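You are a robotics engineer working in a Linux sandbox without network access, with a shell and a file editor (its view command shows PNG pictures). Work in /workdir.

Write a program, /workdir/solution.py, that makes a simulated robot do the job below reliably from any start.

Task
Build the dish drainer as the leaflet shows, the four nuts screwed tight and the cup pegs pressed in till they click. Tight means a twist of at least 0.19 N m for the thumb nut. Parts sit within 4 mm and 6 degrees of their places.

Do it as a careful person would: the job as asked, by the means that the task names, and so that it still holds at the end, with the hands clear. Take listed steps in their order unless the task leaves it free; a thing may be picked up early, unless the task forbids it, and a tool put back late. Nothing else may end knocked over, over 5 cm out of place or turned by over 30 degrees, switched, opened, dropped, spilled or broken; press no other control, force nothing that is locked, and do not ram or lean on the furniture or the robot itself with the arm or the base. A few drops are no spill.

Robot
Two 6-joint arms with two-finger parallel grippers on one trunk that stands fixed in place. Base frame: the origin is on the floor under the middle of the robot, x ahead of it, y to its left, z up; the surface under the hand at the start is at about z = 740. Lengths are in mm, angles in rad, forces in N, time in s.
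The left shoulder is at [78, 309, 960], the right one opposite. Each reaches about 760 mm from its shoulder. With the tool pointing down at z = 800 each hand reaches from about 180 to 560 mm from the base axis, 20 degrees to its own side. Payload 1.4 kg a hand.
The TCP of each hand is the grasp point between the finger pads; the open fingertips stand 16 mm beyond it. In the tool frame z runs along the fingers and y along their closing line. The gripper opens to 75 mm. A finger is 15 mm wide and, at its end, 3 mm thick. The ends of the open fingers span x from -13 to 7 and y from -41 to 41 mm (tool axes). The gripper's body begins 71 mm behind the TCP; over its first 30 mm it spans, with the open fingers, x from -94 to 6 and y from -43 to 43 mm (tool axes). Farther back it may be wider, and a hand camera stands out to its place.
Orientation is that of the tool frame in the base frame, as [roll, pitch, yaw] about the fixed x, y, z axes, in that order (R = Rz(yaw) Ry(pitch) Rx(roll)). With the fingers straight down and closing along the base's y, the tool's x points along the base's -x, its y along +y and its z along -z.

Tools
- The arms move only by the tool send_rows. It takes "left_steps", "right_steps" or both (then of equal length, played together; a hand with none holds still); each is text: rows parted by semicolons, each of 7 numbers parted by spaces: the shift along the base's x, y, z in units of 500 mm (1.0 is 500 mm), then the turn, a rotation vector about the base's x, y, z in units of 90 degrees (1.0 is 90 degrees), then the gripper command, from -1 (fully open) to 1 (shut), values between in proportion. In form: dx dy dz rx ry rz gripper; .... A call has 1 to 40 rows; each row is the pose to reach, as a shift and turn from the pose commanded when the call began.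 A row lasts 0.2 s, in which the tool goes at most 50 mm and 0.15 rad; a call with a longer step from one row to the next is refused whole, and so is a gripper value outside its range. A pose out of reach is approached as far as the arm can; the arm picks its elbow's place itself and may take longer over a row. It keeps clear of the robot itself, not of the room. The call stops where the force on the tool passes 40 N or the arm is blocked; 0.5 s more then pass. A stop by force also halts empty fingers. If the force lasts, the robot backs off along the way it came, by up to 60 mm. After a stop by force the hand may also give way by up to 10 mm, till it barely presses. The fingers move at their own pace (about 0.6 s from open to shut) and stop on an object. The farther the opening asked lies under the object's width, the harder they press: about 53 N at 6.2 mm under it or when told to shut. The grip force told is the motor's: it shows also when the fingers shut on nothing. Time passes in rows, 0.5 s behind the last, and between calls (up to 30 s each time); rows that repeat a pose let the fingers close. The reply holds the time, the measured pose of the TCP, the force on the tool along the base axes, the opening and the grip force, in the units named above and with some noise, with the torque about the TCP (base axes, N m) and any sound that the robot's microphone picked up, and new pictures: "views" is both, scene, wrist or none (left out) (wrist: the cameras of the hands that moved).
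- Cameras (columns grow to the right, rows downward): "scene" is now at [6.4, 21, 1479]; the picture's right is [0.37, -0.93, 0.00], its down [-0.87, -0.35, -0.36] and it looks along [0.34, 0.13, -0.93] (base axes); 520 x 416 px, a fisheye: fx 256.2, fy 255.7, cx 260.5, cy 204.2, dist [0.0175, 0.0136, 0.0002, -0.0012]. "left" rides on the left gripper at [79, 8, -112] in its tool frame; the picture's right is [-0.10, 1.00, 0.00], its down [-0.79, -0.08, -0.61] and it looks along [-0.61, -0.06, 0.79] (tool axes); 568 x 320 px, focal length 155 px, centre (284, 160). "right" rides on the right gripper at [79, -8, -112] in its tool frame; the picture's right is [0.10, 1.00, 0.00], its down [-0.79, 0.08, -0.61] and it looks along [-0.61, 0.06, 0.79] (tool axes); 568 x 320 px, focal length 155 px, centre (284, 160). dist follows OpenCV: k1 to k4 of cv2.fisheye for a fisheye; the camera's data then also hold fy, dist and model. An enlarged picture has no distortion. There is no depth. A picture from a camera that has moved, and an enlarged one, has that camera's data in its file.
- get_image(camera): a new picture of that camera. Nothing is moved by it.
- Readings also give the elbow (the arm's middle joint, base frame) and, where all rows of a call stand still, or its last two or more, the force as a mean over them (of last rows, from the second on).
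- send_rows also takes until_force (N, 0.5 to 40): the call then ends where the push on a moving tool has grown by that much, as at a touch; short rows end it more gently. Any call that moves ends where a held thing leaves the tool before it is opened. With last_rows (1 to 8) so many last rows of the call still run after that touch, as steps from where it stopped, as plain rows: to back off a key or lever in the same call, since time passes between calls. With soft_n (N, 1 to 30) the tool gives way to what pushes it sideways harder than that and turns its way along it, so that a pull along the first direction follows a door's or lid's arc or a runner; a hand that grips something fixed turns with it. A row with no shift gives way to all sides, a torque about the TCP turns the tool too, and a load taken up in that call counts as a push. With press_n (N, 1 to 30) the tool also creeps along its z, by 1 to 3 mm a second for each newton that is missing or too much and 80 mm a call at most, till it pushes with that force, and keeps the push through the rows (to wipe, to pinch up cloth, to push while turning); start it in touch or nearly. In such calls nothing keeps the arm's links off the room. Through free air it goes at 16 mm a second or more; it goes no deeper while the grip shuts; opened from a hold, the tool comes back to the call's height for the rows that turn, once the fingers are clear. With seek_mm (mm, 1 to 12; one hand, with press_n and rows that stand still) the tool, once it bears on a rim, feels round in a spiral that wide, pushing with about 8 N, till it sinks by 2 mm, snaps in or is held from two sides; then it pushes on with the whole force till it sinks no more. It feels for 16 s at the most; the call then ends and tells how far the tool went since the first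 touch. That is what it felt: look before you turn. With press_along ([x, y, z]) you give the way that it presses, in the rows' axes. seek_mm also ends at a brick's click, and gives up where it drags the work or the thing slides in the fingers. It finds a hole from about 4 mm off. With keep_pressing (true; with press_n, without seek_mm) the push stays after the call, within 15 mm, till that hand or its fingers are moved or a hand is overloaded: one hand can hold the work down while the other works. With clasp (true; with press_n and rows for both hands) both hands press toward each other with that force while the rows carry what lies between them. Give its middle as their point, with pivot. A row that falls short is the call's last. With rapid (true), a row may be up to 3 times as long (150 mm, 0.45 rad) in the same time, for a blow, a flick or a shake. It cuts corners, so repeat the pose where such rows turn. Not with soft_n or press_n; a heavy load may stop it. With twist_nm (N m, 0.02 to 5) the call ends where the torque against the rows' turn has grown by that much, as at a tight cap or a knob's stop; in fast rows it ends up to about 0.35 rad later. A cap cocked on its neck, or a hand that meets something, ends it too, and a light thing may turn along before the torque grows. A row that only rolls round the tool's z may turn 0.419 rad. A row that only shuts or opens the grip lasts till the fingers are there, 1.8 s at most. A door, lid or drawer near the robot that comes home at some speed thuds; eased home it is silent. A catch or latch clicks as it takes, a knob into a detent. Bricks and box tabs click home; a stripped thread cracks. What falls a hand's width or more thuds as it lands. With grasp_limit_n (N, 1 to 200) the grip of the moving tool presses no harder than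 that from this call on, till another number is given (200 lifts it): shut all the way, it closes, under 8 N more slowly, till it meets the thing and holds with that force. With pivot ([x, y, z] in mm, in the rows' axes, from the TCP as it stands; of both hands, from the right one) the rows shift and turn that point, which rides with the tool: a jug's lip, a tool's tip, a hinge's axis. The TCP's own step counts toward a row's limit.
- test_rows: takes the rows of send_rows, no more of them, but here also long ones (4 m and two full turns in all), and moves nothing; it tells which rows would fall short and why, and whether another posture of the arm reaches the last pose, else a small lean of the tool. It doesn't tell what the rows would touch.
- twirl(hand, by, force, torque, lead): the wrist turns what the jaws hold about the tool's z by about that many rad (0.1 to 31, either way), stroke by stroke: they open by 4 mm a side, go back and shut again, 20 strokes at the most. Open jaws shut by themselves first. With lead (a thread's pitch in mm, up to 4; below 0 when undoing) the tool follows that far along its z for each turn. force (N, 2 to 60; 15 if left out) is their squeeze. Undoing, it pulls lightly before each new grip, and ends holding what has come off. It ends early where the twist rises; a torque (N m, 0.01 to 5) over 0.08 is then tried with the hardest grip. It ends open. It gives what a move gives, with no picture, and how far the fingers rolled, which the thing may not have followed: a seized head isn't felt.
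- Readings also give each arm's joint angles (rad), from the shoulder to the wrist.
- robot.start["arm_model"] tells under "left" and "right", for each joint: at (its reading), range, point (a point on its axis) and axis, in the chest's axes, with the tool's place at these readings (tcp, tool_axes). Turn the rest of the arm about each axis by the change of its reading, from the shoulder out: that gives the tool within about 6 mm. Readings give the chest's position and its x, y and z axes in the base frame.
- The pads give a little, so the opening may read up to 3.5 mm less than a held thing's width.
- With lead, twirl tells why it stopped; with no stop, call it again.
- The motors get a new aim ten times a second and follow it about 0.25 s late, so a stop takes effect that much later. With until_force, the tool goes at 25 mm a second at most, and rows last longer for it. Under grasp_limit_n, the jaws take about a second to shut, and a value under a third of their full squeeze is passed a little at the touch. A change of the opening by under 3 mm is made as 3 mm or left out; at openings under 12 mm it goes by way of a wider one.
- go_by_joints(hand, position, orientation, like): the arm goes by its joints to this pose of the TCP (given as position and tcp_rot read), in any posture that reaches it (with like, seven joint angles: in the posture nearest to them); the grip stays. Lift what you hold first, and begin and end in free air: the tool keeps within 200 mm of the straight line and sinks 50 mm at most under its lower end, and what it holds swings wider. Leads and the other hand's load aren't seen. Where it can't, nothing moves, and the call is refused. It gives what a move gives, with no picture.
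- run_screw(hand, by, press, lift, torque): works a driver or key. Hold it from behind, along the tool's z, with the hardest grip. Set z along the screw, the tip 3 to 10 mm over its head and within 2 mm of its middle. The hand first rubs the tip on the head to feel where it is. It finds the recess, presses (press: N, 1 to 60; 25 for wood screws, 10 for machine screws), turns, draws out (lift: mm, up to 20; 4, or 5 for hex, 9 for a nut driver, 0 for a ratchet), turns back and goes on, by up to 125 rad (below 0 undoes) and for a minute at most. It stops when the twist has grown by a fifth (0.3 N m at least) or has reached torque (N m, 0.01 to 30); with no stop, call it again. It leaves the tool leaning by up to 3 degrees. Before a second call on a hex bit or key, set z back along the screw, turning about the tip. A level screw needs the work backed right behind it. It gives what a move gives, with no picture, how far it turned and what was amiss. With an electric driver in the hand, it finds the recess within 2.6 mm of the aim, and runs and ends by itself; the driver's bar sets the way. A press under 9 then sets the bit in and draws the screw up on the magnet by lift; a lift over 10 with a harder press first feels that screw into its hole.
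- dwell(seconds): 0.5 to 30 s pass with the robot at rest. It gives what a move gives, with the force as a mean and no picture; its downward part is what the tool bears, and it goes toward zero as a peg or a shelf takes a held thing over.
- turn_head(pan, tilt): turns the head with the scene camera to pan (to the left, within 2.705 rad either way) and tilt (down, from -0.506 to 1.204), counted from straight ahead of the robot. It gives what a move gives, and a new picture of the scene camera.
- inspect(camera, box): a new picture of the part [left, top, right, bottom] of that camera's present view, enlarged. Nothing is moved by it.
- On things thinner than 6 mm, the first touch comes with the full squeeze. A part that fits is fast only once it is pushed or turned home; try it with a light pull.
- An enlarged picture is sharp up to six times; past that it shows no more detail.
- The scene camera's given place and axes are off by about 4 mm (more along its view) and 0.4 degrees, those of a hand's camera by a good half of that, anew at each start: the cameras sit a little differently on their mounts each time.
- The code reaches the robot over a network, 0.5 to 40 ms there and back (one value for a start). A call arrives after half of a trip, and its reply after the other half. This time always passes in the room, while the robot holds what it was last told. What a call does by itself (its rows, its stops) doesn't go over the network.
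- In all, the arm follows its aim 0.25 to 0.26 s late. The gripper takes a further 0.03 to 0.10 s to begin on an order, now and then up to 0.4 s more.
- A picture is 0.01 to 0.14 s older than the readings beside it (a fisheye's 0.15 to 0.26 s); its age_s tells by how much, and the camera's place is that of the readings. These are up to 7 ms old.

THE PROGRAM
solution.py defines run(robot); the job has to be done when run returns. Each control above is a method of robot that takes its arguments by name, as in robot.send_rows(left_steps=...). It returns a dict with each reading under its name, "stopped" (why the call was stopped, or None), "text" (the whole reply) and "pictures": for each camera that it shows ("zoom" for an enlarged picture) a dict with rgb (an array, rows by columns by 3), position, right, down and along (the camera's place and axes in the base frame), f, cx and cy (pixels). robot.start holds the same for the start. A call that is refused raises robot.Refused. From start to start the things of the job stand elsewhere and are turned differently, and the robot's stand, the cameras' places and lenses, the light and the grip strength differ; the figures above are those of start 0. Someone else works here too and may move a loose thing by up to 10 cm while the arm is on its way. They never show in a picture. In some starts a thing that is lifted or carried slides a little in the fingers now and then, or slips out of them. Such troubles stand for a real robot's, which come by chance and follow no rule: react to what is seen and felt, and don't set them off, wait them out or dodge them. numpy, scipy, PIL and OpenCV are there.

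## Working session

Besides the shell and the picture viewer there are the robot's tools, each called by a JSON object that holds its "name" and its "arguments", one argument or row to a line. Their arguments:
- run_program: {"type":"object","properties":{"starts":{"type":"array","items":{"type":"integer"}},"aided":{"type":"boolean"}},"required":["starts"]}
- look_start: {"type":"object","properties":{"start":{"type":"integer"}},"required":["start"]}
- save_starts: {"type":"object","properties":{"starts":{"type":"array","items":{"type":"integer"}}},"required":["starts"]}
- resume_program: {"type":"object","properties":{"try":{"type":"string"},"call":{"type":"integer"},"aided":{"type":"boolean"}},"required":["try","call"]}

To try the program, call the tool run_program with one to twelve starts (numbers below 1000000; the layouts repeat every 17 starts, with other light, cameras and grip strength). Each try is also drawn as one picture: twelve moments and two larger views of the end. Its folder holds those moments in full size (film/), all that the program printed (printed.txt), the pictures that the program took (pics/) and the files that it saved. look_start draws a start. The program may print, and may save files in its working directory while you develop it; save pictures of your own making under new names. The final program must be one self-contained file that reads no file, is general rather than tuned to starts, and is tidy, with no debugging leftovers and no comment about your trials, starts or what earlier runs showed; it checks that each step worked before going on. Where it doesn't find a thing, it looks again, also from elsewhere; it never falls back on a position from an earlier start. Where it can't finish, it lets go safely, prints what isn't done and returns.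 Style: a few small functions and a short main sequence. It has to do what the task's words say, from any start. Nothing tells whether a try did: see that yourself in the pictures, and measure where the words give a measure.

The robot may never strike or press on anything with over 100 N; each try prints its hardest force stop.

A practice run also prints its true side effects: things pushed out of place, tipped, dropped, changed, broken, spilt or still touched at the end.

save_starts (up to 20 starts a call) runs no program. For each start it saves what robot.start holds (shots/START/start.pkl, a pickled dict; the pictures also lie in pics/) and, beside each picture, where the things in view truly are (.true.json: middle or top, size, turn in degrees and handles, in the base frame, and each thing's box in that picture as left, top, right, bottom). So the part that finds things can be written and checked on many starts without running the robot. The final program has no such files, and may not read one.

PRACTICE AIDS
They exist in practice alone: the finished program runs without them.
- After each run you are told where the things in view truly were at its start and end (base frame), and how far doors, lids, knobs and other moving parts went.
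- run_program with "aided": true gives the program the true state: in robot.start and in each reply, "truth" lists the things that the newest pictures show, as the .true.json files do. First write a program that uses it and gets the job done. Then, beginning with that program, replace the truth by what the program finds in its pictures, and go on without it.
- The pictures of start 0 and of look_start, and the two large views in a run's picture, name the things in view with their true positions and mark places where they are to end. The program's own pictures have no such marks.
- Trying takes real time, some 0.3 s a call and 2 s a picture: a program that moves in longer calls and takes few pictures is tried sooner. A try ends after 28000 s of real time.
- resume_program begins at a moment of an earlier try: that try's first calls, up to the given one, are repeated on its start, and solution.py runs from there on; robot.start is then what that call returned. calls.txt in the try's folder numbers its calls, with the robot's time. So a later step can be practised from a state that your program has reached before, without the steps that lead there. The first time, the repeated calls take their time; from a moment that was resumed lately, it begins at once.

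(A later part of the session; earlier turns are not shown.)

{"name": "run_program", "arguments": {
  "starts": [85,88,89,91,92,93,94,96,97,98,99,100],
  "aided": true
}}

```text
start 85: the program ran to its end; ended at 3037 s after 1617 calls; force stops 0; side effects: none; picture: runs/053_start85/film.png
truly, at the start (base frame, mm): drainer base middle [475.0, -50.0, 761.0], turned -90.0 degrees; drainer rail middle [548.0, 180.0, 750.0], turned 0.0 degrees; drainer rail middle [256.0, 239.0, 750.0], turned 91.0 degrees; tall hoop middle [508.0, -306.0, 806.0], turned 0.0 degrees; tall hoop middle [466.0, -307.0, 806.0], turned 0.0 degrees; tall hoop middle [424.0, -307.0, 806.0], turned 0.0 degrees; low hoop middle [382.0, -307.0, 788.0], turned 0.0 degrees; low hoop middle [340.0, -307.0, 788.0], turned 0.0 degrees; low hoop middle [298.0, -308.0, 788.0], turned 0.0 degrees; cutlery pot middle [519.0, -424.0, 780.0], turned -160.0 degrees; pot divider middle [634.0, -321.0, 790.0], turned 112.0 degrees; thumb nut middle [648.0, -67.0, 747.0], turned -29.0 degrees; thumb nut middle [357.0, 166.0, 747.0], turned 50.0 degrees; thumb nut middle [277.0, 22.0, 747.0], turned 33.0 degrees; thumb nut middle [272.0, -151.0, 747.0], turned 106.0 degrees; cup peg middle [407.0, 302.0, 795.0], turned -89.0 degrees
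truly, at the end (base frame, mm): drainer base middle [345.0, -57.0, 761.0], turned -93.0 degrees; drainer rail middle [343.0, -58.0, 759.0], turned -93.0 degrees; drainer rail middle [423.0, -62.0, 759.0], turned 87.0 degrees; tall hoop middle [384.0, -43.0, 810.0], turned 87.0 degrees; tall hoop middle [386.0, -9.0, 810.0], turned 87.0 degrees; tall hoop middle [388.0, 23.0, 810.0], turned -93.0 degrees; low hoop middle [378.0, -145.0, 792.0], turned -93.0 degrees; low hoop middle [380.0, -111.0, 792.0], turned -93.0 degrees; low hoop middle [382.0, -77.0, 792.0], turned -93.0 degrees; cutlery pot middle [275.0, -154.0, 789.0], turned -102.0 degrees; pot divider middle [276.0, -154.0, 803.0], turned 86.0 degrees; thumb nut middle [416.0, -187.0, 776.0], turned -132.0 degrees; thumb nut middle [430.0, 63.0, 776.0], turned -69.0 degrees; thumb nut middle [336.0, -182.0, 776.0], turned -76.0 degrees; thumb nut middle [350.0, 67.0, 776.0], turned 12.0 degrees; cup peg middle [286.0, 56.0, 799.0], turned -78.0 degrees
The drainer is built.
real time 1707

start 88: the program ran to its end; ended at 3356 s after 1889 calls; force stops 0; side effects: none; picture: runs/053_start88/film.png
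truly, at the start (base frame, mm): drainer base middle [547.0, -23.0, 761.0], turned 174.0 degrees; drainer rail middle [496.0, 196.0, 750.0], turned -3.0 degrees; drainer rail middle [453.0, 273.0, 750.0], turned 0.0 degrees; tall hoop middle [661.0, -277.0, 806.0], turned -6.0 degrees; tall hoop middle [619.0, -273.0, 806.0], turned -6.0 degrees; tall hoop middle [578.0, -268.0, 806.0], turned -6.0 degrees; low hoop middle [536.0, -264.0, 788.0], turned -6.0 degrees; low hoop middle [494.0, -260.0, 788.0], turned -6.0 degrees; low hoop middle [452.0, -256.0, 788.0], turned -6.0 degrees; cutlery pot middle [495.0, -388.0, 780.0], turned -101.0 degrees; pot divider middle [356.0, -291.0, 790.0], turned 177.0 degrees; thumb nut middle [335.0, -54.0, 747.0], turned -177.0 degrees; thumb nut middle [374.0, 144.0, 747.0], turned 166.0 degrees; thumb nut middle [317.0, 204.0, 747.0], turned -15.0 degrees; thumb nut middle [344.0, -157.0, 747.0], turned -153.0 degrees; cup peg middle [456.0, 337.0, 795.0], turned -81.0 degrees
truly, at the end (base frame, mm): drainer base middle [448.0, -12.0, 761.0], turned 171.0 degrees; drainer rail middle [436.0, -89.0, 759.0], turned -9.0 degrees; drainer rail middle [449.0, -10.0, 759.0], turned -9.0 degrees; tall hoop middle [459.0, -51.0, 810.0], turned -8.0 degrees; tall hoop middle [492.0, -57.0, 810.0], turned -9.0 degrees; tall hoop middle [527.0, -61.0, 810.0], turned -8.0 degrees; low hoop middle [359.0, -36.0, 792.0], turned 171.0 degrees; low hoop middle [392.0, -42.0, 792.0], turned 172.0 degrees; low hoop middle [426.0, -47.0, 792.0], turned -8.0 degrees; cutlery pot middle [358.0, 69.0, 789.0], turned -50.0 degrees; pot divider middle [358.0, 69.0, 803.0], turned 171.0 degrees; thumb nut middle [313.0, -70.0, 776.0], turned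 78.0 degrees; thumb nut middle [572.0, -28.0, 776.0], turned 76.0 degrees; thumb nut middle [325.0, 9.0, 776.0], turned -82.0 degrees; thumb nut middle [560.0, -108.0, 776.0], turned -79.0 degrees; cup peg middle [438.0, 56.0, 799.0], turned -114.0 degrees
The drainer is built.
real time 1963

start 89: the program ran to its end; ended at 3035 s after 1659 calls; force stops 0; side effects: none; picture: runs/053_start89/film.png
truly, at the start (base frame, mm): drainer base middle [530.0, 57.0, 761.0], turned -83.0 degrees; drainer rail middle [457.0, 253.0, 750.0], turned 1.0 degrees; drainer rail middle [447.0, 299.0, 750.0], turned 0.0 degrees; tall hoop middle [532.0, -188.0, 806.0], turned -2.0 degrees; tall hoop middle [490.0, -187.0, 806.0], turned -2.0 degrees; tall hoop middle [448.0, -185.0, 806.0], turned -2.0 degrees; low hoop middle [406.0, -183.0, 788.0], turned -2.0 degrees; low hoop middle [364.0, -182.0, 788.0], turned -2.0 degrees; low hoop middle [322.0, -180.0, 788.0], turned -2.0 degrees; cutlery pot middle [495.0, -355.0, 780.0], turned 41.0 degrees; pot divider middle [374.0, -371.0, 790.0], turned -137.0 degrees; thumb nut middle [259.0, 305.0, 747.0], turned -92.0 degrees; thumb nut middle [275.0, 41.0, 747.0], turned 164.0 degrees; thumb nut middle [364.0, 155.0, 747.0], turned -48.0 degrees; thumb nut middle [332.0, 67.0, 747.0], turned -55.0 degrees; cup peg middle [355.0, 377.0, 795.0], turned -59.0 degrees
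truly, at the end (base frame, mm): drainer base middle [362.0, 40.0, 761.0], turned -87.0 degrees; drainer rail middle [361.0, 40.0, 759.0], turned -87.0 degrees; drainer rail middle [440.0, 45.0, 759.0], turned -87.0 degrees; tall hoop middle [399.0, 59.0, 810.0], turned -86.0 degrees; tall hoop middle [398.0, 91.0, 810.0], turned -87.0 degrees; tall hoop middle [396.0, 127.0, 810.0], turned -87.0 degrees; low hoop middle [404.0, -43.0, 792.0], turned -87.0 degrees; low hoop middle [403.0, -10.0, 793.0], turned -87.0 degrees; low hoop middle [401.0, 25.0, 792.0], turned -87.0 degrees; cutlery pot middle [302.0, -64.0, 789.0], turned -81.0 degrees; pot divider middle [301.0, -64.0, 803.0], turned -87.0 degrees; thumb nut middle [434.0, 169.0, 776.0], turned 126.0 degrees; thumb nut middle [354.0, 165.0, 776.0], turned 178.0 degrees; thumb nut middle [367.0, -85.0, 776.0], turned -45.0 degrees; thumb nut middle [447.0, -81.0, 776.0], turned -106.0 degrees; cup peg middle [291.0, 147.0, 800.0], turned -58.0 degrees
Setback: the rail is not where it was
The drainer is built.
real time 1759

start 91: the program ran to its end; ended at 3060 s after 1679 calls; force stops 0; side effects: none; picture: runs/053_start91/film.png
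truly, at the start (base frame, mm): drainer base middle [506.0, 8.0, 761.0], turned 83.0 degrees; drainer rail middle [482.0, 211.0, 750.0], turned -1.0 degrees; drainer rail middle [471.0, 265.0, 750.0], turned -1.0 degrees; tall hoop middle [488.0, -247.0, 806.0], turned 5.0 degrees; tall hoop middle [446.0, -251.0, 806.0], turned 5.0 degrees; tall hoop middle [404.0, -255.0, 806.0], turned 5.0 degrees; low hoop middle [363.0, -258.0, 788.0], turned 5.0 degrees; low hoop middle [321.0, -262.0, 788.0], turned 5.0 degrees; low hoop middle [279.0, -266.0, 788.0], turned 5.0 degrees; cutlery pot middle [661.0, -256.0, 780.0], turned 179.0 degrees; pot divider middle [577.0, -293.0, 790.0], turned 172.0 degrees; thumb nut middle [285.0, 219.0, 747.0], turned -41.0 degrees; thumb nut middle [335.0, 151.0, 747.0], turned 7.0 degrees; thumb nut middle [340.0, 93.0, 747.0], turned 173.0 degrees; thumb nut middle [275.0, 53.0, 747.0], turned 79.0 degrees; cup peg middle [285.0, 344.0, 795.0], turned -73.0 degrees
truly, at the end (base frame, mm): drainer base middle [362.0, -2.0, 761.0], turned 83.0 degrees; drainer rail middle [285.0, 8.0, 759.0], turned -97.0 degrees; drainer rail middle [364.0, -2.0, 759.0], turned -97.0 degrees; tall hoop middle [315.0, -81.0, 810.0], turned -97.0 degrees; tall hoop middle [318.0, -48.0, 810.0], turned -97.0 degrees; tall hoop middle [323.0, -12.0, 810.0], turned -97.0 degrees; low hoop middle [327.0, 18.0, 792.0], turned -97.0 degrees; low hoop middle [331.0, 52.0, 793.0], turned -97.0 degrees; low hoop middle [336.0, 87.0, 792.0], turned -98.0 degrees; cutlery pot middle [440.0, 90.0, 789.0], turned -180.0 degrees; pot divider middle [441.0, 91.0, 803.0], turned -97.0 degrees; thumb nut middle [301.0, 132.0, 776.0], turned 177.0 degrees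; thumb nut middle [349.0, -126.0, 776.0], turned -13.0 degrees; thumb nut middle [269.0, -116.0, 776.0], turned -165.0 degrees; thumb nut middle [380.0, 122.0, 776.0], turned -66.0 degrees; cup peg middle [415.0, -120.0, 799.0], turned -173.0 degrees
The drainer is built.
real time 1815

start 92: the program ran to its end; ended at 3141 s after 1712 calls; force stops 0; side effects: none; picture: runs/053_start92/film.png
truly, at the start (base frame, mm): drainer base middle [454.0, -39.0, 761.0], turned -90.0 degrees; drainer rail middle [496.0, 149.0, 750.0], turned 2.0 degrees; drainer rail middle [435.0, 206.0, 750.0], turned 0.0 degrees; tall hoop middle [510.0, -281.0, 806.0], turned -2.0 degrees; tall hoop middle [468.0, -280.0, 806.0], turned -2.0 degrees; tall hoop middle [426.0, -279.0, 806.0], turned -2.0 degrees; low hoop middle [385.0, -278.0, 788.0], turned -2.0 degrees; low hoop middle [343.0, -276.0, 788.0], turned -2.0 degrees; low hoop middle [301.0, -275.0, 788.0], turned -2.0 degrees; cutlery pot middle [512.0, -418.0, 780.0], turned 32.0 degrees; pot divider middle [218.0, -196.0, 790.0], turned -175.0 degrees; thumb nut middle [298.0, 72.0, 747.0], turned 105.0 degrees; thumb nut middle [271.0, -72.0, 747.0], turned -85.0 degrees; thumb nut middle [229.0, 269.0, 747.0], turned 7.0 degrees; thumb nut middle [256.0, 124.0, 747.0], turned 68.0 degrees; cup peg middle [338.0, 326.0, 795.0], turned -111.0 degrees
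truly, at the end (base frame, mm): drainer base middle [369.0, -48.0, 761.0], turned -93.0 degrees; drainer rail middle [448.0, -51.0, 759.0], turned -93.0 degrees; drainer rail middle [368.0, -48.0, 759.0], turned -93.0 degrees; tall hoop middle [409.0, -33.0, 810.0], turned -92.0 degrees; tall hoop middle [410.0, 5.0, 810.0], turned -93.0 degrees; tall hoop middle [412.0, 32.0, 810.0], turned -93.0 degrees; low hoop middle [403.0, -135.0, 792.0], turned -93.0 degrees; low hoop middle [405.0, -101.0, 792.0], turned -92.0 degrees; low hoop middle [407.0, -65.0, 793.0], turned -93.0 degrees; cutlery pot middle [299.0, -144.0, 789.0], turned -116.0 degrees; pot divider middle [299.0, -144.0, 803.0], turned -92.0 degrees; thumb nut middle [373.0, 77.0, 776.0], turned -10.0 degrees; thumb nut middle [442.0, -177.0, 776.0], turned -151.0 degrees; thumb nut middle [362.0, -173.0, 776.0], turned 20.0 degrees; thumb nut middle [453.0, 73.0, 776.0], turned -80.0 degrees; cup peg middle [309.0, 65.0, 799.0], turned -107.0 degrees
Setback: something is in the way of the left hand
Setback: something is in the way of the left hand
The drainer is built.
real time 1757

start 93: the program ran to its end; ended at 2685 s after 1366 calls; force stops 0; side effects: none; picture: runs/053_start93/film.png
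truly, at the start (base frame, mm): drainer base middle [489.0, 100.0, 761.0], turned -94.0 degrees; drainer rail middle [453.0, 304.0, 750.0], turned 5.0 degrees; drainer rail middle [445.0, 358.0, 750.0], turned 0.0 degrees; tall hoop middle [580.0, -145.0, 806.0], turned -3.0 degrees; tall hoop middle [538.0, -143.0, 806.0], turned -3.0 degrees; tall hoop middle [496.0, -141.0, 806.0], turned -3.0 degrees; low hoop middle [454.0, -139.0, 788.0], turned -3.0 degrees; low hoop middle [412.0, -137.0, 788.0], turned -3.0 degrees; low hoop middle [370.0, -135.0, 788.0], turned -3.0 degrees; cutlery pot middle [294.0, 2.0, 780.0], turned -145.0 degrees; pot divider middle [420.0, -293.0, 790.0], turned -101.0 degrees; thumb nut middle [265.0, 292.0, 747.0], turned -149.0 degrees; thumb nut middle [285.0, 162.0, 747.0], turned 20.0 degrees; thumb nut middle [330.0, -245.0, 747.0], turned -78.0 degrees; thumb nut middle [293.0, -123.0, 747.0], turned -153.0 degrees; cup peg middle [486.0, 464.0, 795.0], turned -107.0 degrees
truly, at the end (base frame, mm): drainer base middle [358.0, 93.0, 761.0], turned -98.0 degrees; drainer rail middle [435.0, 82.0, 759.0], turned -98.0 degrees; drainer rail middle [356.0, 93.0, 759.0], turned -98.0 degrees; tall hoop middle [402.0, 136.0, 810.0], turned -98.0 degrees; tall hoop middle [407.0, 173.0, 810.0], turned -98.0 degrees; tall hoop middle [418.0, -121.0, 807.0], turned 88.0 degrees; low hoop middle [427.0, -139.0, 789.0], turned -3.0 degrees; low hoop middle [385.0, -137.0, 788.0], turned -3.0 degrees; low hoop middle [343.0, -135.0, 788.0], turned -3.0 degrees; cutlery pot middle [365.0, 425.0, 780.0], turned 56.0 degrees; pot divider middle [420.0, -293.0, 790.0], turned -101.0 degrees; thumb nut middle [373.0, 217.0, 776.0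], turned -37.0 degrees; thumb nut middle [339.0, -31.0, 776.0], turned -18.0 degrees; thumb nut middle [418.0, -42.0, 776.0], turned 130.0 degrees; cup peg middle [486.0, 464.0, 795.0], turned -107.0 degrees; cup peg middle [539.0, 448.0, 795.0], turned -107.0 degrees
Setback: the pot is not in the left hand
Setback: the tall hoop is not in the left hand
Setback: something is in the way of the right hand
Setback: something is in the way of the right hand
Setback: something is in the way of the right hand
Setback: no tall hoop is to be found
Setback: no tall hoop is to be found
Setback: no tall hoop is to be found
Setback: no tall hoop is to be found
Setback: no tall hoop is to be found
Setback: no tall hoop is to be found
Setback: no tall hoop is to be found
Not done: tall hoop not built in, low hoop not built in, low hoop not built in, low hoop not built in, peg not built in, peg not built in, peg not built in, pot not built in, divider not built in
real time 1550

start 94: the program ran to its end; ended at 1628 s after 862 calls; force stops 0; side effects: none; picture: runs/053_start94/film.png
truly, at the start (base frame, mm): drainer base middle [364.0, 50.0, 761.0], turned -91.0 degrees; drainer rail middle [362.0, 249.0, 750.0], turned 5.0 degrees; drainer rail middle [362.0, 307.0, 750.0], turned 0.0 degrees; tall hoop middle [458.0, -193.0, 806.0], turned -2.0 degrees; tall hoop middle [416.0, -192.0, 806.0], turned -2.0 degrees; tall hoop middle [374.0, -191.0, 806.0], turned -2.0 degrees; low hoop middle [332.0, -189.0, 788.0], turned -2.0 degrees; low hoop middle [290.0, -188.0, 788.0], turned -2.0 degrees; low hoop middle [248.0, -187.0, 788.0], turned -2.0 degrees; cutlery pot middle [452.0, -372.0, 780.0], turned -141.0 degrees; pot divider middle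 [357.0, -316.0, 790.0], turned 48.0 degrees; thumb nut middle [260.0, 376.0, 747.0], turned -23.0 degrees; thumb nut middle [513.0, -74.0, 747.0], turned 123.0 degrees; thumb nut middle [181.0, -50.0, 747.0], turned 13.0 degrees; thumb nut middle [242.0, -363.0, 747.0], turned 21.0 degrees; cup peg middle [340.0, 385.0, 795.0], turned -77.0 degrees
truly, at the end (base frame, mm): drainer base middle [365.0, 51.0, 761.0], turned -92.0 degrees; drainer rail middle [443.0, 49.0, 759.0], turned -92.0 degrees; drainer rail middle [363.0, 51.0, 759.0], turned -92.0 degrees; tall hoop middle [458.0, -193.0, 806.0], turned -2.0 degrees; tall hoop middle [416.0, -192.0, 806.0], turned -2.0 degrees; tall hoop middle [374.0, -191.0, 806.0], turned -2.0 degrees; low hoop middle [332.0, -189.0, 788.0], turned -2.0 degrees; low hoop middle [290.0, -188.0, 788.0], turned -2.0 degrees; low hoop middle [248.0, -187.0, 788.0], turned -2.0 degrees; cutlery pot middle [452.0, -372.0, 780.0], turned -141.0 degrees; pot divider middle [357.0, -316.0, 790.0], turned 48.0 degrees; thumb nut middle [447.0, 174.0, 776.0], turned -50.0 degrees; thumb nut middle [513.0, -74.0, 747.0], turned 123.0 degrees; thumb nut middle [439.0, -76.0, 776.0], turned 150.0 degrees; cup peg middle [340.0, 385.0, 795.0], turned -77.0 degrees; cup peg middle [394.0, 398.0, 795.0], turned -77.0 degrees
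Setback: the rail does not go into its place
Setback: the nut is not where it was
Setback: the left arm falls short of [175. -65. 824.]
Setback: the left arm falls short of [175. -64. 840.]
Setback: the left arm falls short of [175. -64. 842.]
Setback: the left arm falls short of [175. -64. 845.]
Setback: the left arm falls short of [175. -64. 846.]
Setback: the left arm falls short of [175. -64. 848.]
Setback: the left arm falls short of [175. -64. 848.]
Not done: nut not built in, nut not built in, tall hoop not built in, tall hoop not built in, tall hoop not built in, low hoop not built in, low hoop not built in, low hoop not built in, peg not built in, peg not built in, peg not built in, pot not built in, divider not built in
real time 929

start 96: the program ran to its end; ended at 3252 s after 1806 calls; force stops 0; side effects: none; picture: runs/053_start96/film.png
truly, at the start (base frame, mm): drainer base middle [464.0, -30.0, 761.0], turned -89.0 degrees; drainer rail middle [439.0, 164.0, 750.0], turned 0.0 degrees; drainer rail middle [417.0, 234.0, 750.0], turned -1.0 degrees; tall hoop middle [633.0, -316.0, 806.0], turned 0.0 degrees; tall hoop middle [591.0, -316.0, 806.0], turned 0.0 degrees; tall hoop middle [549.0, -316.0, 806.0], turned 0.0 degrees; low hoop middle [507.0, -316.0, 788.0], turned 0.0 degrees; low hoop middle [465.0, -316.0, 788.0], turned 0.0 degrees; low hoop middle [423.0, -316.0, 788.0], turned 0.0 degrees; cutlery pot middle [634.0, -116.0, 780.0], turned -95.0 degrees; pot divider middle [343.0, -283.0, 790.0], turned -38.0 degrees; thumb nut middle [315.0, -124.0, 747.0], turned 85.0 degrees; thumb nut middle [268.0, -232.0, 747.0], turned -150.0 degrees; thumb nut middle [283.0, 50.0, 747.0], turned -124.0 degrees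; thumb nut middle [377.0, -410.0, 747.0], turned 116.0 degrees; cup peg middle [432.0, 360.0, 795.0], turned -115.0 degrees
truly, at the end (base frame, mm): drainer base middle [341.0, -22.0, 761.0], turned -92.0 degrees; drainer rail middle [419.0, -25.0, 759.0], turned -92.0 degrees; drainer rail middle [339.0, -22.0, 759.0], turned -92.0 degrees; tall hoop middle [380.0, -6.0, 810.0], turned 88.0 degrees; tall hoop middle [380.0, 28.0, 810.0], turned 88.0 degrees; tall hoop middle [381.0, 62.0, 810.0], turned 88.0 degrees; low hoop middle [377.0, -108.0, 792.0], turned -92.0 degrees; low hoop middle [378.0, -74.0, 792.0], turned -92.0 degrees; low hoop middle [378.0, -41.0, 792.0], turned -92.0 degrees; cutlery pot middle [273.0, -119.0, 789.0], turned -43.0 degrees; pot divider middle [272.0, -120.0, 803.0], turned 88.0 degrees; thumb nut middle [415.0, -150.0, 776.0], turned -38.0 degrees; thumb nut middle [335.0, -147.0, 776.0], turned 73.0 degrees; thumb nut middle [423.0, 100.0, 776.0], turned -111.0 degrees; thumb nut middle [343.0, 103.0, 776.0], turned 121.0 degrees; cup peg middle [279.0, 90.0, 800.0], turned -122.0 degrees
The drainer is built.
real time 1814

start 97: the program ran to its end; ended at 3213 s after 1738 calls; force stops 0; side effects: none; picture: runs/053_start97/film.png
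truly, at the start (base frame, mm): drainer base middle [474.0, -48.0, 761.0], turned -89.0 degrees; drainer rail middle [389.0, 154.0, 750.0], turned -2.0 degrees; drainer rail middle [478.0, 241.0, 750.0], turned 1.0 degrees; tall hoop middle [512.0, -276.0, 806.0], turned -1.0 degrees; tall hoop middle [470.0, -275.0, 806.0], turned -1.0 degrees; tall hoop middle [428.0, -274.0, 806.0], turned -1.0 degrees; low hoop middle [386.0, -273.0, 788.0], turned -1.0 degrees; low hoop middle [344.0, -272.0, 788.0], turned -1.0 degrees; low hoop middle [302.0, -271.0, 788.0], turned -1.0 degrees; cutlery pot middle [351.0, -498.0, 780.0], turned 178.0 degrees; pot divider middle [429.0, -430.0, 790.0], turned 34.0 degrees; thumb nut middle [298.0, -28.0, 747.0], turned -130.0 degrees; thumb nut middle [320.0, 307.0, 747.0], turned 162.0 degrees; thumb nut middle [324.0, -83.0, 747.0], turned 24.0 degrees; thumb nut middle [275.0, -171.0, 747.0], turned 178.0 degrees; cup peg middle [458.0, 313.0, 795.0], turned -76.0 degrees
truly, at the end (base frame, mm): drainer base middle [341.0, -29.0, 761.0], turned -92.0 degrees; drainer rail middle [339.0, -29.0, 759.0], turned -92.0 degrees; drainer rail middle [419.0, -31.0, 759.0], turned -92.0 degrees; tall hoop middle [379.0, -13.0, 810.0], turned -92.0 degrees; tall hoop middle [380.0, 19.0, 810.0], turned -91.0 degrees; tall hoop middle [381.0, 53.0, 810.0], turned -91.0 degrees; low hoop middle [377.0, -115.0, 792.0], turned -91.0 degrees; low hoop middle [378.0, -81.0, 792.0], turned -91.0 degrees; low hoop middle [379.0, -47.0, 792.0], turned -91.0 degrees; cutlery pot middle [272.0, -128.0, 789.0], turned 121.0 degrees; pot divider middle [273.0, -129.0, 803.0], turned 88.0 degrees; thumb nut middle [416.0, -156.0, 776.0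], turned 122.0 degrees; thumb nut middle [422.0, 94.0, 776.0], turned 52.0 degrees; thumb nut middle [336.0, -154.0, 776.0], turned 101.0 degrees; thumb nut middle [342.0, 96.0, 776.0], turned 103.0 degrees; cup peg middle [276.0, 17.0, 799.0], turned -77.0 degrees
Setback: the nut is not where it was
The drainer is built.
real time 1796

start 98: the program ran to its end; ended at 2969 s after 1604 calls; force stops 0; side effects: none; picture: runs/053_start98/film.png
truly, at the start (base frame, mm): drainer base middle [441.0, 44.0, 761.0], turned -90.0 degrees; drainer rail middle [377.0, 247.0, 750.0], turned -1.0 degrees; drainer rail middle [338.0, 314.0, 750.0], turned -3.0 degrees; tall hoop middle [537.0, -197.0, 806.0], turned -2.0 degrees; tall hoop middle [495.0, -195.0, 806.0], turned -2.0 degrees; tall hoop middle [453.0, -193.0, 806.0], turned -2.0 degrees; low hoop middle [411.0, -191.0, 788.0], turned -2.0 degrees; low hoop middle [369.0, -190.0, 788.0], turned -2.0 degrees; low hoop middle [327.0, -188.0, 788.0], turned -2.0 degrees; cutlery pot middle [583.0, -338.0, 780.0], turned 150.0 degrees; pot divider middle [303.0, -333.0, 790.0], turned -113.0 degrees; thumb nut middle [316.0, 419.0, 747.0], turned 18.0 degrees; thumb nut middle [240.0, -199.0, 747.0], turned 89.0 degrees; thumb nut middle [207.0, -313.0, 747.0], turned 49.0 degrees; thumb nut middle [228.0, -122.0, 747.0], turned -130.0 degrees; cup peg middle [415.0, 404.0, 795.0], turned -95.0 degrees
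truly, at the end (base frame, mm): drainer base middle [372.0, 38.0, 761.0], turned -94.0 degrees; drainer rail middle [370.0, 38.0, 759.0], turned -94.0 degrees; drainer rail middle [450.0, 33.0, 759.0], turned -94.0 degrees; tall hoop middle [411.0, 53.0, 810.0], turned -93.0 degrees; tall hoop middle [413.0, 86.0, 810.0], turned -93.0 degrees; tall hoop middle [415.0, 120.0, 810.0], turned -93.0 degrees; low hoop middle [404.0, -50.0, 792.0], turned -93.0 degrees; low hoop middle [407.0, -18.0, 792.0], turned -93.0 degrees; low hoop middle [409.0, 17.0, 793.0], turned -93.0 degrees; cutlery pot middle [299.0, -59.0, 789.0], turned -158.0 degrees; pot divider middle [300.0, -60.0, 803.0], turned -93.0 degrees; thumb nut middle [458.0, 158.0, 776.0], turned -115.0 degrees; thumb nut middle [442.0, -92.0, 776.0], turned 151.0 degrees; thumb nut middle [362.0, -87.0, 776.0], turned 7.0 degrees; thumb nut middle [378.0, 163.0, 776.0], turned 62.0 degrees; cup peg middle [312.0, 152.0, 799.0], turned -107.0 degrees
Setback: the rail is not where it was
The drainer is built.
real time 1713

start 99: the program ran to its end; ended at 2450 s after 1288 calls; force stops 0; side effects: none; picture: runs/053_start99/film.png
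truly, at the start (base frame, mm): drainer base middle [575.0, -52.0, 761.0], turned -88.0 degrees; drainer rail middle [504.0, 158.0, 750.0], turned 2.0 degrees; drainer rail middle [543.0, 215.0, 750.0], turned 4.0 degrees; tall hoop middle [581.0, -304.0, 806.0], turned -3.0 degrees; tall hoop middle [539.0, -302.0, 806.0], turned -3.0 degrees; tall hoop middle [497.0, -300.0, 806.0], turned -3.0 degrees; low hoop middle [455.0, -299.0, 788.0], turned -3.0 degrees; low hoop middle [413.0, -297.0, 788.0], turned -3.0 degrees; low hoop middle [371.0, -295.0, 788.0], turned -3.0 degrees; cutlery pot middle [681.0, -292.0, 780.0], turned 131.0 degrees; pot divider middle [771.0, -394.0, 790.0], turned -58.0 degrees; thumb nut middle [733.0, 93.0, 747.0], turned 83.0 degrees; thumb nut middle [419.0, 30.0, 747.0], turned -83.0 degrees; thumb nut middle [408.0, 86.0, 747.0], turned 119.0 degrees; thumb nut middle [362.0, -4.0, 747.0], turned -81.0 degrees; cup peg middle [391.0, 292.0, 795.0], turned -73.0 degrees
truly, at the end (base frame, mm): drainer base middle [443.0, -25.0, 761.0], turned -89.0 degrees; drainer rail middle [521.0, -23.0, 759.0], turned -89.0 degrees; drainer rail middle [442.0, -25.0, 759.0], turned -89.0 degrees; tall hoop middle [555.0, -303.0, 806.0], turned -2.0 degrees; tall hoop middle [481.0, 27.0, 810.0], turned -89.0 degrees; tall hoop middle [479.0, 59.0, 810.0], turned -89.0 degrees; low hoop middle [429.0, -298.0, 788.0], turned -2.0 degrees; low hoop middle [387.0, -296.0, 788.0], turned -2.0 degrees; low hoop middle [345.0, -294.0, 788.0], turned -2.0 degrees; cutlery pot middle [681.0, -292.0, 780.0], turned 131.0 degrees; pot divider middle [771.0, -394.0, 790.0], turned -58.0 degrees; thumb nut middle [524.0, -148.0, 776.0], turned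 61.0 degrees; thumb nut middle [444.0, -150.0, 776.0], turned -156.0 degrees; thumb nut middle [439.0, 100.0, 776.0], turned 1.0 degrees; thumb nut middle [519.0, 102.0, 776.0], turned -84.0 degrees; cup peg middle [391.0, 292.0, 795.0], turned -73.0 degrees
Setback: no hand can bring a tall hoop to its place
Setback: no hand can bring a tall hoop to its place
Setback: no hand can bring a tall hoop to its place
Setback: no hand can bring a tall hoop to its place
Setback: no hand can bring a tall hoop to its place
Setback: no hand can bring a tall hoop to its place
Setback: no hand can bring a tall hoop to its place
Not done: tall hoop not built in, low hoop not built in, low hoop not built in, low hoop not built in, peg not built in, peg not built in, peg not built in, pot not built in, divider not built in
real time 1409

start 100: the program ran to its end; ended at 3393 s after 1886 calls; force stops 0; side effects: none; picture: runs/053_start100/film.png
truly, at the start (base frame, mm): drainer base middle [538.0, 5.0, 761.0], turned -179.0 degrees; drainer rail middle [486.0, 238.0, 750.0], turned 9.0 degrees; drainer rail middle [442.0, 306.0, 750.0], turned -3.0 degrees; tall hoop middle [585.0, -195.0, 806.0], turned 0.0 degrees; tall hoop middle [543.0, -195.0, 806.0], turned 0.0 degrees; tall hoop middle [501.0, -195.0, 806.0], turned 0.0 degrees; low hoop middle [459.0, -195.0, 788.0], turned 0.0 degrees; low hoop middle [417.0, -195.0, 788.0], turned 0.0 degrees; low hoop middle [375.0, -195.0, 788.0], turned 0.0 degrees; cutlery pot middle [654.0, -157.0, 780.0], turned -20.0 degrees; pot divider middle [629.0, -312.0, 790.0], turned 21.0 degrees; thumb nut middle [406.0, 171.0, 747.0], turned 0.0 degrees; thumb nut middle [333.0, -26.0, 747.0],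 turned -53.0 degrees; thumb nut middle [330.0, 27.0, 747.0], turned 137.0 degrees; thumb nut middle [400.0, -363.0, 747.0], turned 114.0 degrees; cup peg middle [479.0, 379.0, 795.0], turned -70.0 degrees
truly, at the end (base frame, mm): drainer base middle [429.0, 38.0, 761.0], turned -177.0 degrees; drainer rail middle [433.0, -40.0, 759.0], turned 3.0 degrees; drainer rail middle [429.0, 40.0, 759.0], turned 3.0 degrees; tall hoop middle [448.0, 1.0, 810.0], turned 2.0 degrees; tall hoop middle [482.0, 3.0, 810.0], turned 3.0 degrees; tall hoop middle [516.0, 4.0, 810.0], turned 3.0 degrees; low hoop middle [347.0, -4.0, 792.0], turned 3.0 degrees; low hoop middle [380.0, -2.0, 792.0], turned 3.0 degrees; low hoop middle [414.0, -1.0, 792.0], turned 3.0 degrees; cutlery pot middle [326.0, 98.0, 789.0], turned 3.0 degrees; pot divider middle [327.0, 97.0, 803.0], turned 2.0 degrees; thumb nut middle [558.0, -34.0, 776.0], turned -40.0 degrees; thumb nut middle [554.0, 46.0, 776.0], turned 28.0 degrees; thumb nut middle [304.0, 34.0, 776.0], turned 56.0 degrees; thumb nut middle [308.0, -46.0, 776.0], turned 158.0 degrees; cup peg middle [471.0, 106.0, 799.0], turned 77.0 degrees
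The drainer is built.
real time 1959
```

```bash
cd /workdir && cp -r src bak_053 && for s in 85 88 89 91 92 93 94 96 97 98 99 100; do echo "== $s"; grep -h -E "SETBACK|VERDICT|STOPPED|SHORT|Traceback" runs/053_start$s/debug.txt | cut -c1-230 | uniq | head -14; done
```

```text
== 85
VERDICT 15 of 17: rail 1.1/0, rail 0.9/0, tall 1.0/0, tall 1.0/0, tall 3.0/2, low  1.3/0, low  1.2/0, low  1.1/0, pot 1.3/0, divi 2.2/0, nut 1.2/0, nut 1.0/0, nut 0.6/0, nut 1.1/0, peg 1.2/0
== 88
VERDICT 15 of 17: rail 0.3/0, rail 0.7/0, tall 1.2/0, tall 0.7/1, tall 2.1/0, low  1.0/0, low  0.6/0, low  0.8/0, pot 1.6/0, divi 1.6/0, nut 0.9/0, nut 1.6/0, nut 0.6/0, nut 1.0/0, peg 0.7/1
== 89
SETBACK the rail is not where it was ['<lambda>', 'build', 'do_step', 'add_part', 'carry', 'take', 'approach', 'g', 'look_at'] 238
VERDICT 15 of 17: rail 1.0/0, rail 0.9/0, tall 0.2/0, tall 2.1/2, tall 0.6/0, low  0.5/0, low  1.3/2, low  0.3/0, pot 1.0/0, divi 0.8/0, nut 0.7/0, nut 0.6/0, nut 0.5/0, nut 0.7/0, peg 1.5/0
== 91
VERDICT 15 of 17: rail 0.7/0, rail 0.3/0, tall 1.3/0, tall 0.2/0, tall 2.4/2, low  1.7/4, low  1.5/2, low  1.4/0, pot 0.9/0, divi 2.2/0, nut 1.3/0, nut 0.4/0, nut 0.7/0, nut 0.8/0, peg 1.2/1
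== 92
SETBACK something is in the way of the left hand ['<lambda>', 'build', 'straighten', 'come_down'] 1631
SETBACK something is in the way of the left hand ['<lambda>', 'build', 'straighten', 'come_down'] 1665
VERDICT 14 of 17: rail 1.6/0, rail 1.0/0, tall 1.2/0, tall 4.1/4 BAD(410.0, 5.0, 810.0), tall 3.0/4, low  0.6/0, low  0.8/0, low  2.3/2, pot 1.2/0, divi 1.2/0, nut 0.6/0, nut 1.7/0, nut 1.6/0, nut 0.5/0, peg 0.4/0
== 93
STOPPED stopped in row 5 (left hand): the held thing left the tool; the commanded pose is now the measured one
SETBACK the pot is not in the left hand ['<lambda>', 'build', 'do_step', 'slide_aside', 'carry', 'give', 'travel', 'move', 'go', 'slide', 'glide', '_logged', 'send'] 123
STOPPED stopped in row 6 (left hand): the held thing left the tool; the commanded pose is now the measured one
SETBACK the tall hoop is not in the left hand ['<lambda>', 'build', 'do_step', 'add_part', 'carry', 'give', 'travel', 'move', 'go', 'slide', 'glide', '_logged', 'send'] 1031
SETBACK something is in the way of the right hand ['<lambda>', 'build', 'do_step', 'add_part', 'slide_aside', 'drag', 'approach', 'come_down'] 1113
SETBACK something is in the way of the right hand ['<lambda>', 'build', 'do_step', 'add_part', 'slide_aside', 'drag', 'approach', 'come_down'] 1142
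SETBACK something is in the way of the right hand ['<lambda>', 'build', 'do_step', 'add_part', 'slide_aside', 'drag', 'approach', 'come_down'] 1172
SETBACK no tall hoop is to be found ['<lambda>', 'build', 'do_step', 'add_part'] 1270
SETBACK no tall hoop is to be found ['<lambda>', 'build', 'do_step', 'add_part'] 1285
SETBACK no tall hoop is to be found ['<lambda>', 'build', 'do_step', 'add_part'] 1296
SETBACK no tall hoop is to be found ['<lambda>', 'build', 'do_step', 'add_part'] 1307
SETBACK no tall hoop is to be found ['<lambda>', 'build', 'do_step', 'add_part'] 1318
SETBACK no tall hoop is to be found ['<lambda>', 'build', 'do_step', 'add_part'] 1329
SETBACK no tall hoop is to be found ['<lambda>', 'build', 'do_step', 'add_part'] 1340
== 94
SETBACK the rail does not go into its place ['<lambda>', 'build', 'do_step', 'add_part', 'carry', 'give', 'insert'] 375
SETBACK the nut is not where it was ['<lambda>', 'build', 'do_step', 'add_part', 'carry', 'take', 'approach', 'g', 'look_at'] 819
SHORT : row 5 (row 5: the arm would meet the robot's body; short by 7.0 mm and 0.0 rad) 821
SETBACK the left arm falls short of [175. -65. 824.] ['<lambda>', 'get_ready', 'back_off', 'go', 'slide', 'glide', '_logged', 'send'] 821
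SHORT : row 3 (row 3: the arm would meet the robot's body; short by 8.0 mm and 0.0 rad) 823
SETBACK the left arm falls short of [175. -64. 840.] ['<lambda>', 'get_ready', 'back_off', 'go', 'slide', 'glide', '_logged', 'send'] 823
SHORT : row 3 (row 3: the arm would meet the robot's body; short by 7.0 mm and 0.0 rad) 825
SETBACK the left arm falls short of [175. -64. 842.] ['<lambda>', 'get_ready', 'back_off', 'go', 'slide', 'glide', '_logged', 'send'] 825
SHORT : row 3 (row 3: the arm would meet the robot's body; short by 7.0 mm and 0.0 rad) 827
SETBACK the left arm falls short of [175. -64. 845.] ['<lambda>', 'get_ready', 'back_off', 'go', 'slide', 'glide', '_logged', 'send'] 827
SHORT : row 2 (row 2: the arm would meet the robot's body; short by 3.0 mm and 0.0 rad) 829
SETBACK the left arm falls short of [175. -64. 846.] ['<lambda>', 'get_ready', 'back_off', 'go', 'slide', 'glide', '_logged', 'send'] 829
SHORT : row 2 (row 2: the arm would meet the robot's body; short by 4.0 mm and 0.0 rad) 831
SETBACK the left arm falls short of [175. -64. 848.] ['<lambda>', 'get_ready', 'back_off', 'go', 'slide', 'glide', '_logged', 'send'] 831
== 96
VERDICT 15 of 17: rail 0.3/0, rail 0.2/0, tall 0.6/0, tall 0.9/0, tall 1.0/0, low  1.1/0, low  0.9/0, low  0.8/0, pot 1.6/0, divi 0.6/0, nut 0.6/0, nut 0.4/0, nut 0.4/0, nut 0.4/0, peg 1.2/0
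== 97
SETBACK the nut is not where it was ['<lambda>', 'build', 'do_step', 'add_part', 'carry', 'take', 'approach', 'g', 'look_at'] 516
VERDICT 15 of 17: rail 0.2/0, rail 0.8/0, tall 0.7/0, tall 1.8/2, tall 1.9/2, low  1.1/0, low  0.9/0, low  0.8/0, pot 1.5/0, divi 2.8/0, nut 1.6/0, nut 1.6/0, nut 1.4/0, nut 1.4/0, peg 1.4/0
== 98
SETBACK the rail is not where it was ['<lambda>', 'build', 'do_step', 'add_part', 'carry', 'take', 'approach', 'g', 'look_at'] 197
VERDICT 15 of 17: rail 0.2/0, rail 0.5/0, tall 0.7/0, tall 0.6/0, tall 0.9/0, low  0.6/0, low  2.6/4, low  1.6/2, pot 1.9/0, divi 3.0/0, nut 0.9/0, nut 0.9/0, nut 0.9/0, nut 0.8/0, peg 1.9/1
== 99
SETBACK no hand can bring a tall hoop to its place ['<lambda>', 'build', 'do_step', 'add_part'] 1193
SETBACK no hand can bring a tall hoop to its place ['<lambda>', 'build', 'do_step', 'add_part'] 1207
SETBACK no hand can bring a tall hoop to its place ['<lambda>', 'build', 'do_step', 'add_part'] 1218
SETBACK no hand can bring a tall hoop to its place ['<lambda>', 'build', 'do_step', 'add_part'] 1229
SETBACK no hand can bring a tall hoop to its place ['<lambda>', 'build', 'do_step', 'add_part'] 1240
SETBACK no hand can bring a tall hoop to its place ['<lambda>', 'build', 'do_step', 'add_part'] 1251
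SETBACK no hand can bring a tall hoop to its place ['<lambda>', 'build', 'do_step', 'add_part'] 1262
VERDICT 8 of 17: rail 0.7/0, rail 1.0/0, tall 1.0/0, tall 1.7/2, nut 1.1/0, nut 0.8/0, nut 0.3/0, nut 0.7/0
== 100
VERDICT 15 of 17: rail 0.2/0, rail 0.2/0, tall 0.2/0, tall 0.4/0, tall 0.6/0, low  1.0/0, low  0.7/0, low  0.3/0, pot 0.8/0, divi 2.1/0, nut 0.7/0, nut 0.6/0, nut 0.6/0, nut 0.5/0, peg 0.6/0
```

```bash
cd /workdir && cat show.sh dbg.sh; bash show.sh 053_start93 "SETBACK the pot" 22 16 1 220; echo ......; bash show.sh 053_start93 "SETBACK the tall hoop is not" 22 60 1 220
```

```text
# show.sh RUN pattern before after maxcount
bash dbg.sh $1 'share|zero|camera|^check' | sed -E 's/(stroke )?[0-9]+\.0 -?[0-9]+ !?; ?//g; s/ (rail|pot):\[[^]]*\]//g; s/ wrist:\[[^]]*\]//g' | grep -B$3 -A$4 -m${5:-1} -E "$2" | cut -c1-${6:-200}
# dbg.sh RUN[_startS] [grep -v pattern] : compact debug log
python - "$@" <<'P'
import sys,glob,re
t=open(sorted(glob.glob(f'runs/{sys.argv[1]}')+glob.glob(f'runs/{sys.argv[1]}_*'))[0]+'/debug.txt').read()
t=re.sub(r'\n   \[(s\d+) c(\d+)\]',r' \1c\2',t); t=t.replace('-0. ','0 ').replace(' 0. ',' 0 ').replace('-0.]','0]'); t=re.sub(r'(?<=\S) +',' ',t).replace('[ ','[').replace(' ]',']').replace("'",'').replace('  lower ','').replace('  stroke ','')
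t=re.sub(r'Traceback.*\n(?=  File.*\n.*\n(.*\n)?\S)','',t,flags=re.S)
L=[l for l in t.split('\n') if not (len(sys.argv)>2 and re.search(sys.argv[2],l))]
print('\n'.join(L))
P
find base 0.73 [486.5 101.2 740.]
find hoop holder 0.51 [470.5 -137.6 740.]
find peg holder 0.64 [538.7 449.1 740.]
find rail 0.69 [451.2 305.7 740.]
find rail 0.54 [443.7 359.9 740.]
find divider 0.83 [414.8 -289.4 740.]
find pot 0.88 [292. 4.4 740.]
find nut 0.97 [282.3 163.8 740.]
find nut 0.97 [289.3 -119.7 740.]
find nut 0.94 [326.1 -240.4 740.]
find nut 0.91 [263.3 293.7 740.] s0c15
CHECKPOINT rail 103
rest pot [292. 4.4 740.] [360. 430. 740.] 0.5887954357193149 left
  look {pot: 0.91} s1c111
  TRUE pot stand [-3.2 2.9 0] tilt 0 
  look {pot: 0.9} s2c117
  TRUE pot stand [-2.2 3.6 0] tilt 0 
  there pot [-2.3 1.8 0.9] [0.4 0.1 0.2 -1.4 -1.8 2.5]
  lifted pot 54.7 [-0.1 0.3 -2.] 0.9
STOPPED stopped in row 5 (left hand): the held thing left the tool; the commanded pose is now the measured one
SETBACK the pot is not in the left hand [<lambda>, build, do_step, slide_aside, carry, give, travel, move, go, slide, glide, _logged, send] 123
find pot 0.86 [298.9 12.5 740.] s3c138
CHECKPOINT rail 138
rest pot [298.9 12.5 740.] [360. 430. 740.] 0.5774375243502575 left
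  look {pot: 0.82} s4c144
  TRUE pot stand [-5.6 1.1 0] tilt 0 
  look {pot: 0.79} s5c149
  TRUE pot stand [-5.8 1.1 0] tilt 0 
  there pot [0.3 -0.1 0.4] [-0.3 0.3 -0.4 2.6 -2.5 -1.6]
  lifted pot 54.5 [1.3 -0.7 -2.] 1.8
  slide [0 0 -3.] 0.76 0.63
  look {pot: 0.96} pinch:[0 -0.1 -1. 4. 5.9 0.1] s6c162
  TRUE pot held [-4.9 5.8 -1.9] tilt 1 
  miss [0.3 1.1 11.1 0.6 1.9 1.4]
7.0 0 1.6; lower 0.9 0 1.5; lower -1.8 0 4.5; lower -2.5 1 9.9;
  look {pot: 0.74} s7c175
  TRUE pot stand [-3. 4.7 0] tilt 0 
......
CHECKPOINT nut0s 916
strokes 1.1538461538461537 [0 90. -66.]
  look {nut: 0.8, base: 0.96, rail: 0.99} base:[0.4 1.1 0 0 0 0.5] nut:[0.3 -0.4 -0.1 0.7 6.2 -0.1] s82c922
  TRUE nut stand [-3.4 2.4 -0.1] tilt 0 rel [0.9 0.9 -0.1]
  look {nut: 0.8, base: 0.87, rail: 0.99} base:[0.7 -0.4 0 0 0 -2.5] nut:[0.1 0 0 0.3 3.3 0.2] s83c927
  TRUE nut stand [-3.7 1.6 -0.1] tilt 0 rel [1. 0.9 -0.1]
  there nut [-2.2 0.8 0.4] [0.2 0.2 -0.8 -6.6 3.6 4.7]
look {nut: 0.88, base: 0.93, rail: 0.97} base:[0.4 -0.3 0 0 0 5.3] nut:[0.4 -0.1 -0.2 -0.8 9.5 0] s84c1010
  TRUE nut stand [-3.6 1.6 -0.4] tilt 0 rel [0.2 1.3 -0.4]
  turns 6.53 base [-5.6 1.7 0 0 0 -19.7]
CHECKPOINT nut0 1011
CHECKPOINT tall_hoop 1011
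shift [0. 0 0.] base inf
CHECKPOINT tall_hoop3 1011
plan tall hoop 2.822855184430465 left [491.5 -138.8 745.] [-85. 38. 8.8]
  look {tall hoop: 0.94, hoop holder: 0.57} hoop holder:[0.3 1.8 0 0 0 -5.] tall hoop:[0 0 0.2 0.4 -6.5 0.1] s85c1017
  TRUE tall hoop stand [-3.3 -10.2 0.2] tilt 0 
  look {tall hoop: 0.79, hoop holder: 0.89} hoop holder:[-0.1 4.6 0 0 0 -11.5] tall hoop:[-0.2 0 0.1 -1.7 -0.6 -0.9] s86c1022
  TRUE tall hoop stand [-3.5 -5.1 0.3] tilt 0 
  there tall hoop [7.9 -5.3 -0.1] [-2.3 1.3 -1.2 0.3 -1.4 -6.1]
  lifted tall hoop 11.1 [-4.5 3.5 -2.3] 0.7
STOPPED stopped in row 6 (left hand): the held thing left the tool; the commanded pose is now the measured one
SETBACK the tall hoop is not in the left hand [<lambda>, build, do_step, add_part, carry, give, travel, move, go, slide, glide, _logged, send] 1031
CHECKPOINT tall_hoop 1046
shift [0. 0 0.] base inf
CHECKPOINT tall_hoop3 1046
plan tall hoop 3.6583379639429987 right [535.2 -147.8 745.] [-85. 38. 8.8]
  look {tall hoop: 0.89, hoop holder: 0.64} hoop holder:[-0.8 5.3 0 0 0 -9.1] tall hoop:[-0.2 -0.1 -0.4 1.6 -7.2 1.] s88c1052
  TRUE tall hoop stand [-6.1 -2.2 -0.4] tilt 0 
  look {tall hoop: 0.79, hoop holder: 0.73} hoop holder:[0.2 2.1 0 0 0 -16.8] tall hoop:[0.2 0 0.1 -1.6 7.3 1.8] s89c1057
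  TRUE tall hoop stand [-7.1 1. -0.3] tilt 0 
  there tall hoop [2.4 -0.5 -0.7] [0.5 0 0.4 2.8 5.2 1.4]
  lifted tall hoop 11.2 [1.3 0.3 -3.2] 2.2
  slide [-0.9 0 -0.5] 0.44 0.76
  look {tall hoop: 0.75, base: 0.95, rail: 0.0} pinch:[-0.2 0 -0.3 -0.2 0 1.3] base:[-0.2 -1.4 0 0 0 3.4] s90c1070
  TRUE tall hoop held [-8.3 3.8 -0.2] tilt 1 rel [-0.8 -2.1 -0.2]
  miss [3.8 -0.4 8. -21.5 -18.9 1.6]
  look {tall hoop: 0.66, base: 0.98, rail: 0.0} pinch:[-0.3 0 -0.3 -1.7 0 2.2] base:[-0.2 -0.5 0 0 0 -0.8] s91c1074
  TRUE tall hoop held [-7.7 3.8 -0.2] tilt 1 rel [-0.7 -1.1 -0.2]
  miss [1.3 -1. -5. -12.5 -4.3 3.7]
  look {tall hoop: 0.95, base: 0.98, rail: 0.0} pinch:[-0.2 0 -0.3 -0.1 0 0.1] base:[-0.1 0.3 0 0 0 -2.4] s92c1078
  TRUE tall hoop held [-6.4 3.2 -1.4] tilt 0 rel [-0.2 -0.2 -1.4]
  miss [-1.5 -0.9 1.8 -0.6 3. 1.8]
24.6 0 -1.7; lower 20.7 0 -0.8; lower 18.8 0 -0.5; lower 17.3 0 2.3; lower 17.0 1 3.9; lower 15.4 0 -1.2; lower 12.5 0 0.9; lower 10.0 0 0.1; lower 6.2 0 0.1; lower 2.3 0 1.3; lower 0.1 0 -0.1; lower -0.3 1 -0.2;
  slide [-0.9 0 -0.5] 0.50 0.74
  look {tall hoop: 0.75, base: 1.0, rail: 0.98} pinch:[-0.1 0 -0.2 0 0 0.2] base:[0.1 1.2 0 0 0 -4.] s93c1094
  TRUE tall hoop held [-6. 2.8 -1.1] tilt 0 rel [-0.2 -1.2 -1.1]
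  seated 0 0 [-0.2 -1.4 -0.9 4.9 0.3 6.6]
  look {tall hoop: 0.98, base: 1.0, rail: 0.0} base:[-0.2 0.7 0 0 0 -0.7] tall hoop:[-0.2 0 0.1 -1.8 -22. 1.] s94c1102
  TRUE tall hoop stand [-3.3 2.8 -0.1] tilt 1 rel [-0.5 0.7 -0.1]
CHECKPOINT tall_hoop2 1102
plan tall hoop 4.408864638907019 right [572.8 -143.4 745.] [-51. 38. 8.8]
relay 2.567180913616188
shift [-33.2 1.2 0] hoop holder 0.0
  look {low hoop: 0.74, hoop holder: 0.84} hoop holder:[-0.2 -0.1 0 0 0 -9.2] low hoop:[0 0.1 0 -1.4 -4.1 -0.2] s95c1107
  TRUE low hoop stand [-3.5 1. 0.5] tilt 0 
  look {low hoop: 0.73, hoop holder: 0.83} hoop holder:[-1. 0.3 0 0 0 1.2] low hoop:[0 0.1 0 -2. 3.1 0.8] s96c1111
  TRUE low hoop stand [-4.4 1.5 0.5] tilt 0 
  touch [2.2 3.4 22.1] 13.041127105808641
SETBACK something is in the way of the right hand [<lambda>, build, do_step, add_part, slide_aside, drag, approach, come_down] 1113
CHECKPOINT tall_hoop 1128
shift [0. 0 0.] base inf
CHECKPOINT tall_hoop2 1128
plan tall hoop 4.5620819502624945 right [575.5 -144.2 745.] [-51. 38. 8.8]
relay 2.5781362298681634
shift [-33.2 1.4 0] hoop holder 0.0
  look {low hoop: 0.74, hoop holder: 0.89} hoop holder:[0.6 -1. 0 0 0 -3.4] low hoop:[0 0 0 0.2 -3.7 -1.] s98c1134
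  TRUE low hoop stand [-4. 0.6 0.5] tilt 0 
  look {low hoop: 0.81, hoop holder: 0.88} hoop holder:[0.3 0.1 0 0 0 3.6] low hoop:[0.4 0 0 -0.4 -2. 3.2] s99c1140
  TRUE low hoop stand [-5.3 2.8 0.4] tilt 0 
  touch [-3.4 0.2 20.2] 13.258037158608886
SETBACK something is in the way of the right hand [<lambda>, build, do_step, add_part, slide_aside, drag, approach, come_down] 1142
CHECKPOINT tall_hoop 1157
shift [0. 0 0.] base inf
CHECKPOINT tall_hoop2 1157
plan tall hoop 5.0400847897163565 right [574.5 -143. 745.] [-51. 38. 8.8]
relay 3.081819862909468
shift [-33.2 1.4 0] hoop holder 0.48994452333183414
  look {low hoop: 0.88, hoop holder: 0.93} hoop holder:[-0.4 -0.1 0 0 0 3.3] low hoop:[-0.1 0 0 -0.5 10. -3.2] s101c1163
  TRUE low hoop stand [-5.4 2.7 0.4] tilt 0 
  look {low hoop: 0.84, hoop holder: 0.97} hoop holder:[0.1 -0.5 0 0 0 -3.3] low hoop:[-0.2 -0.1 0 0.5 0.3 -1.] s102c1170
  TRUE low hoop stand [-5.5 2.2 0.4] tilt 0 
  touch [-2.6 3.5 16.2] 11.99675460540061
```

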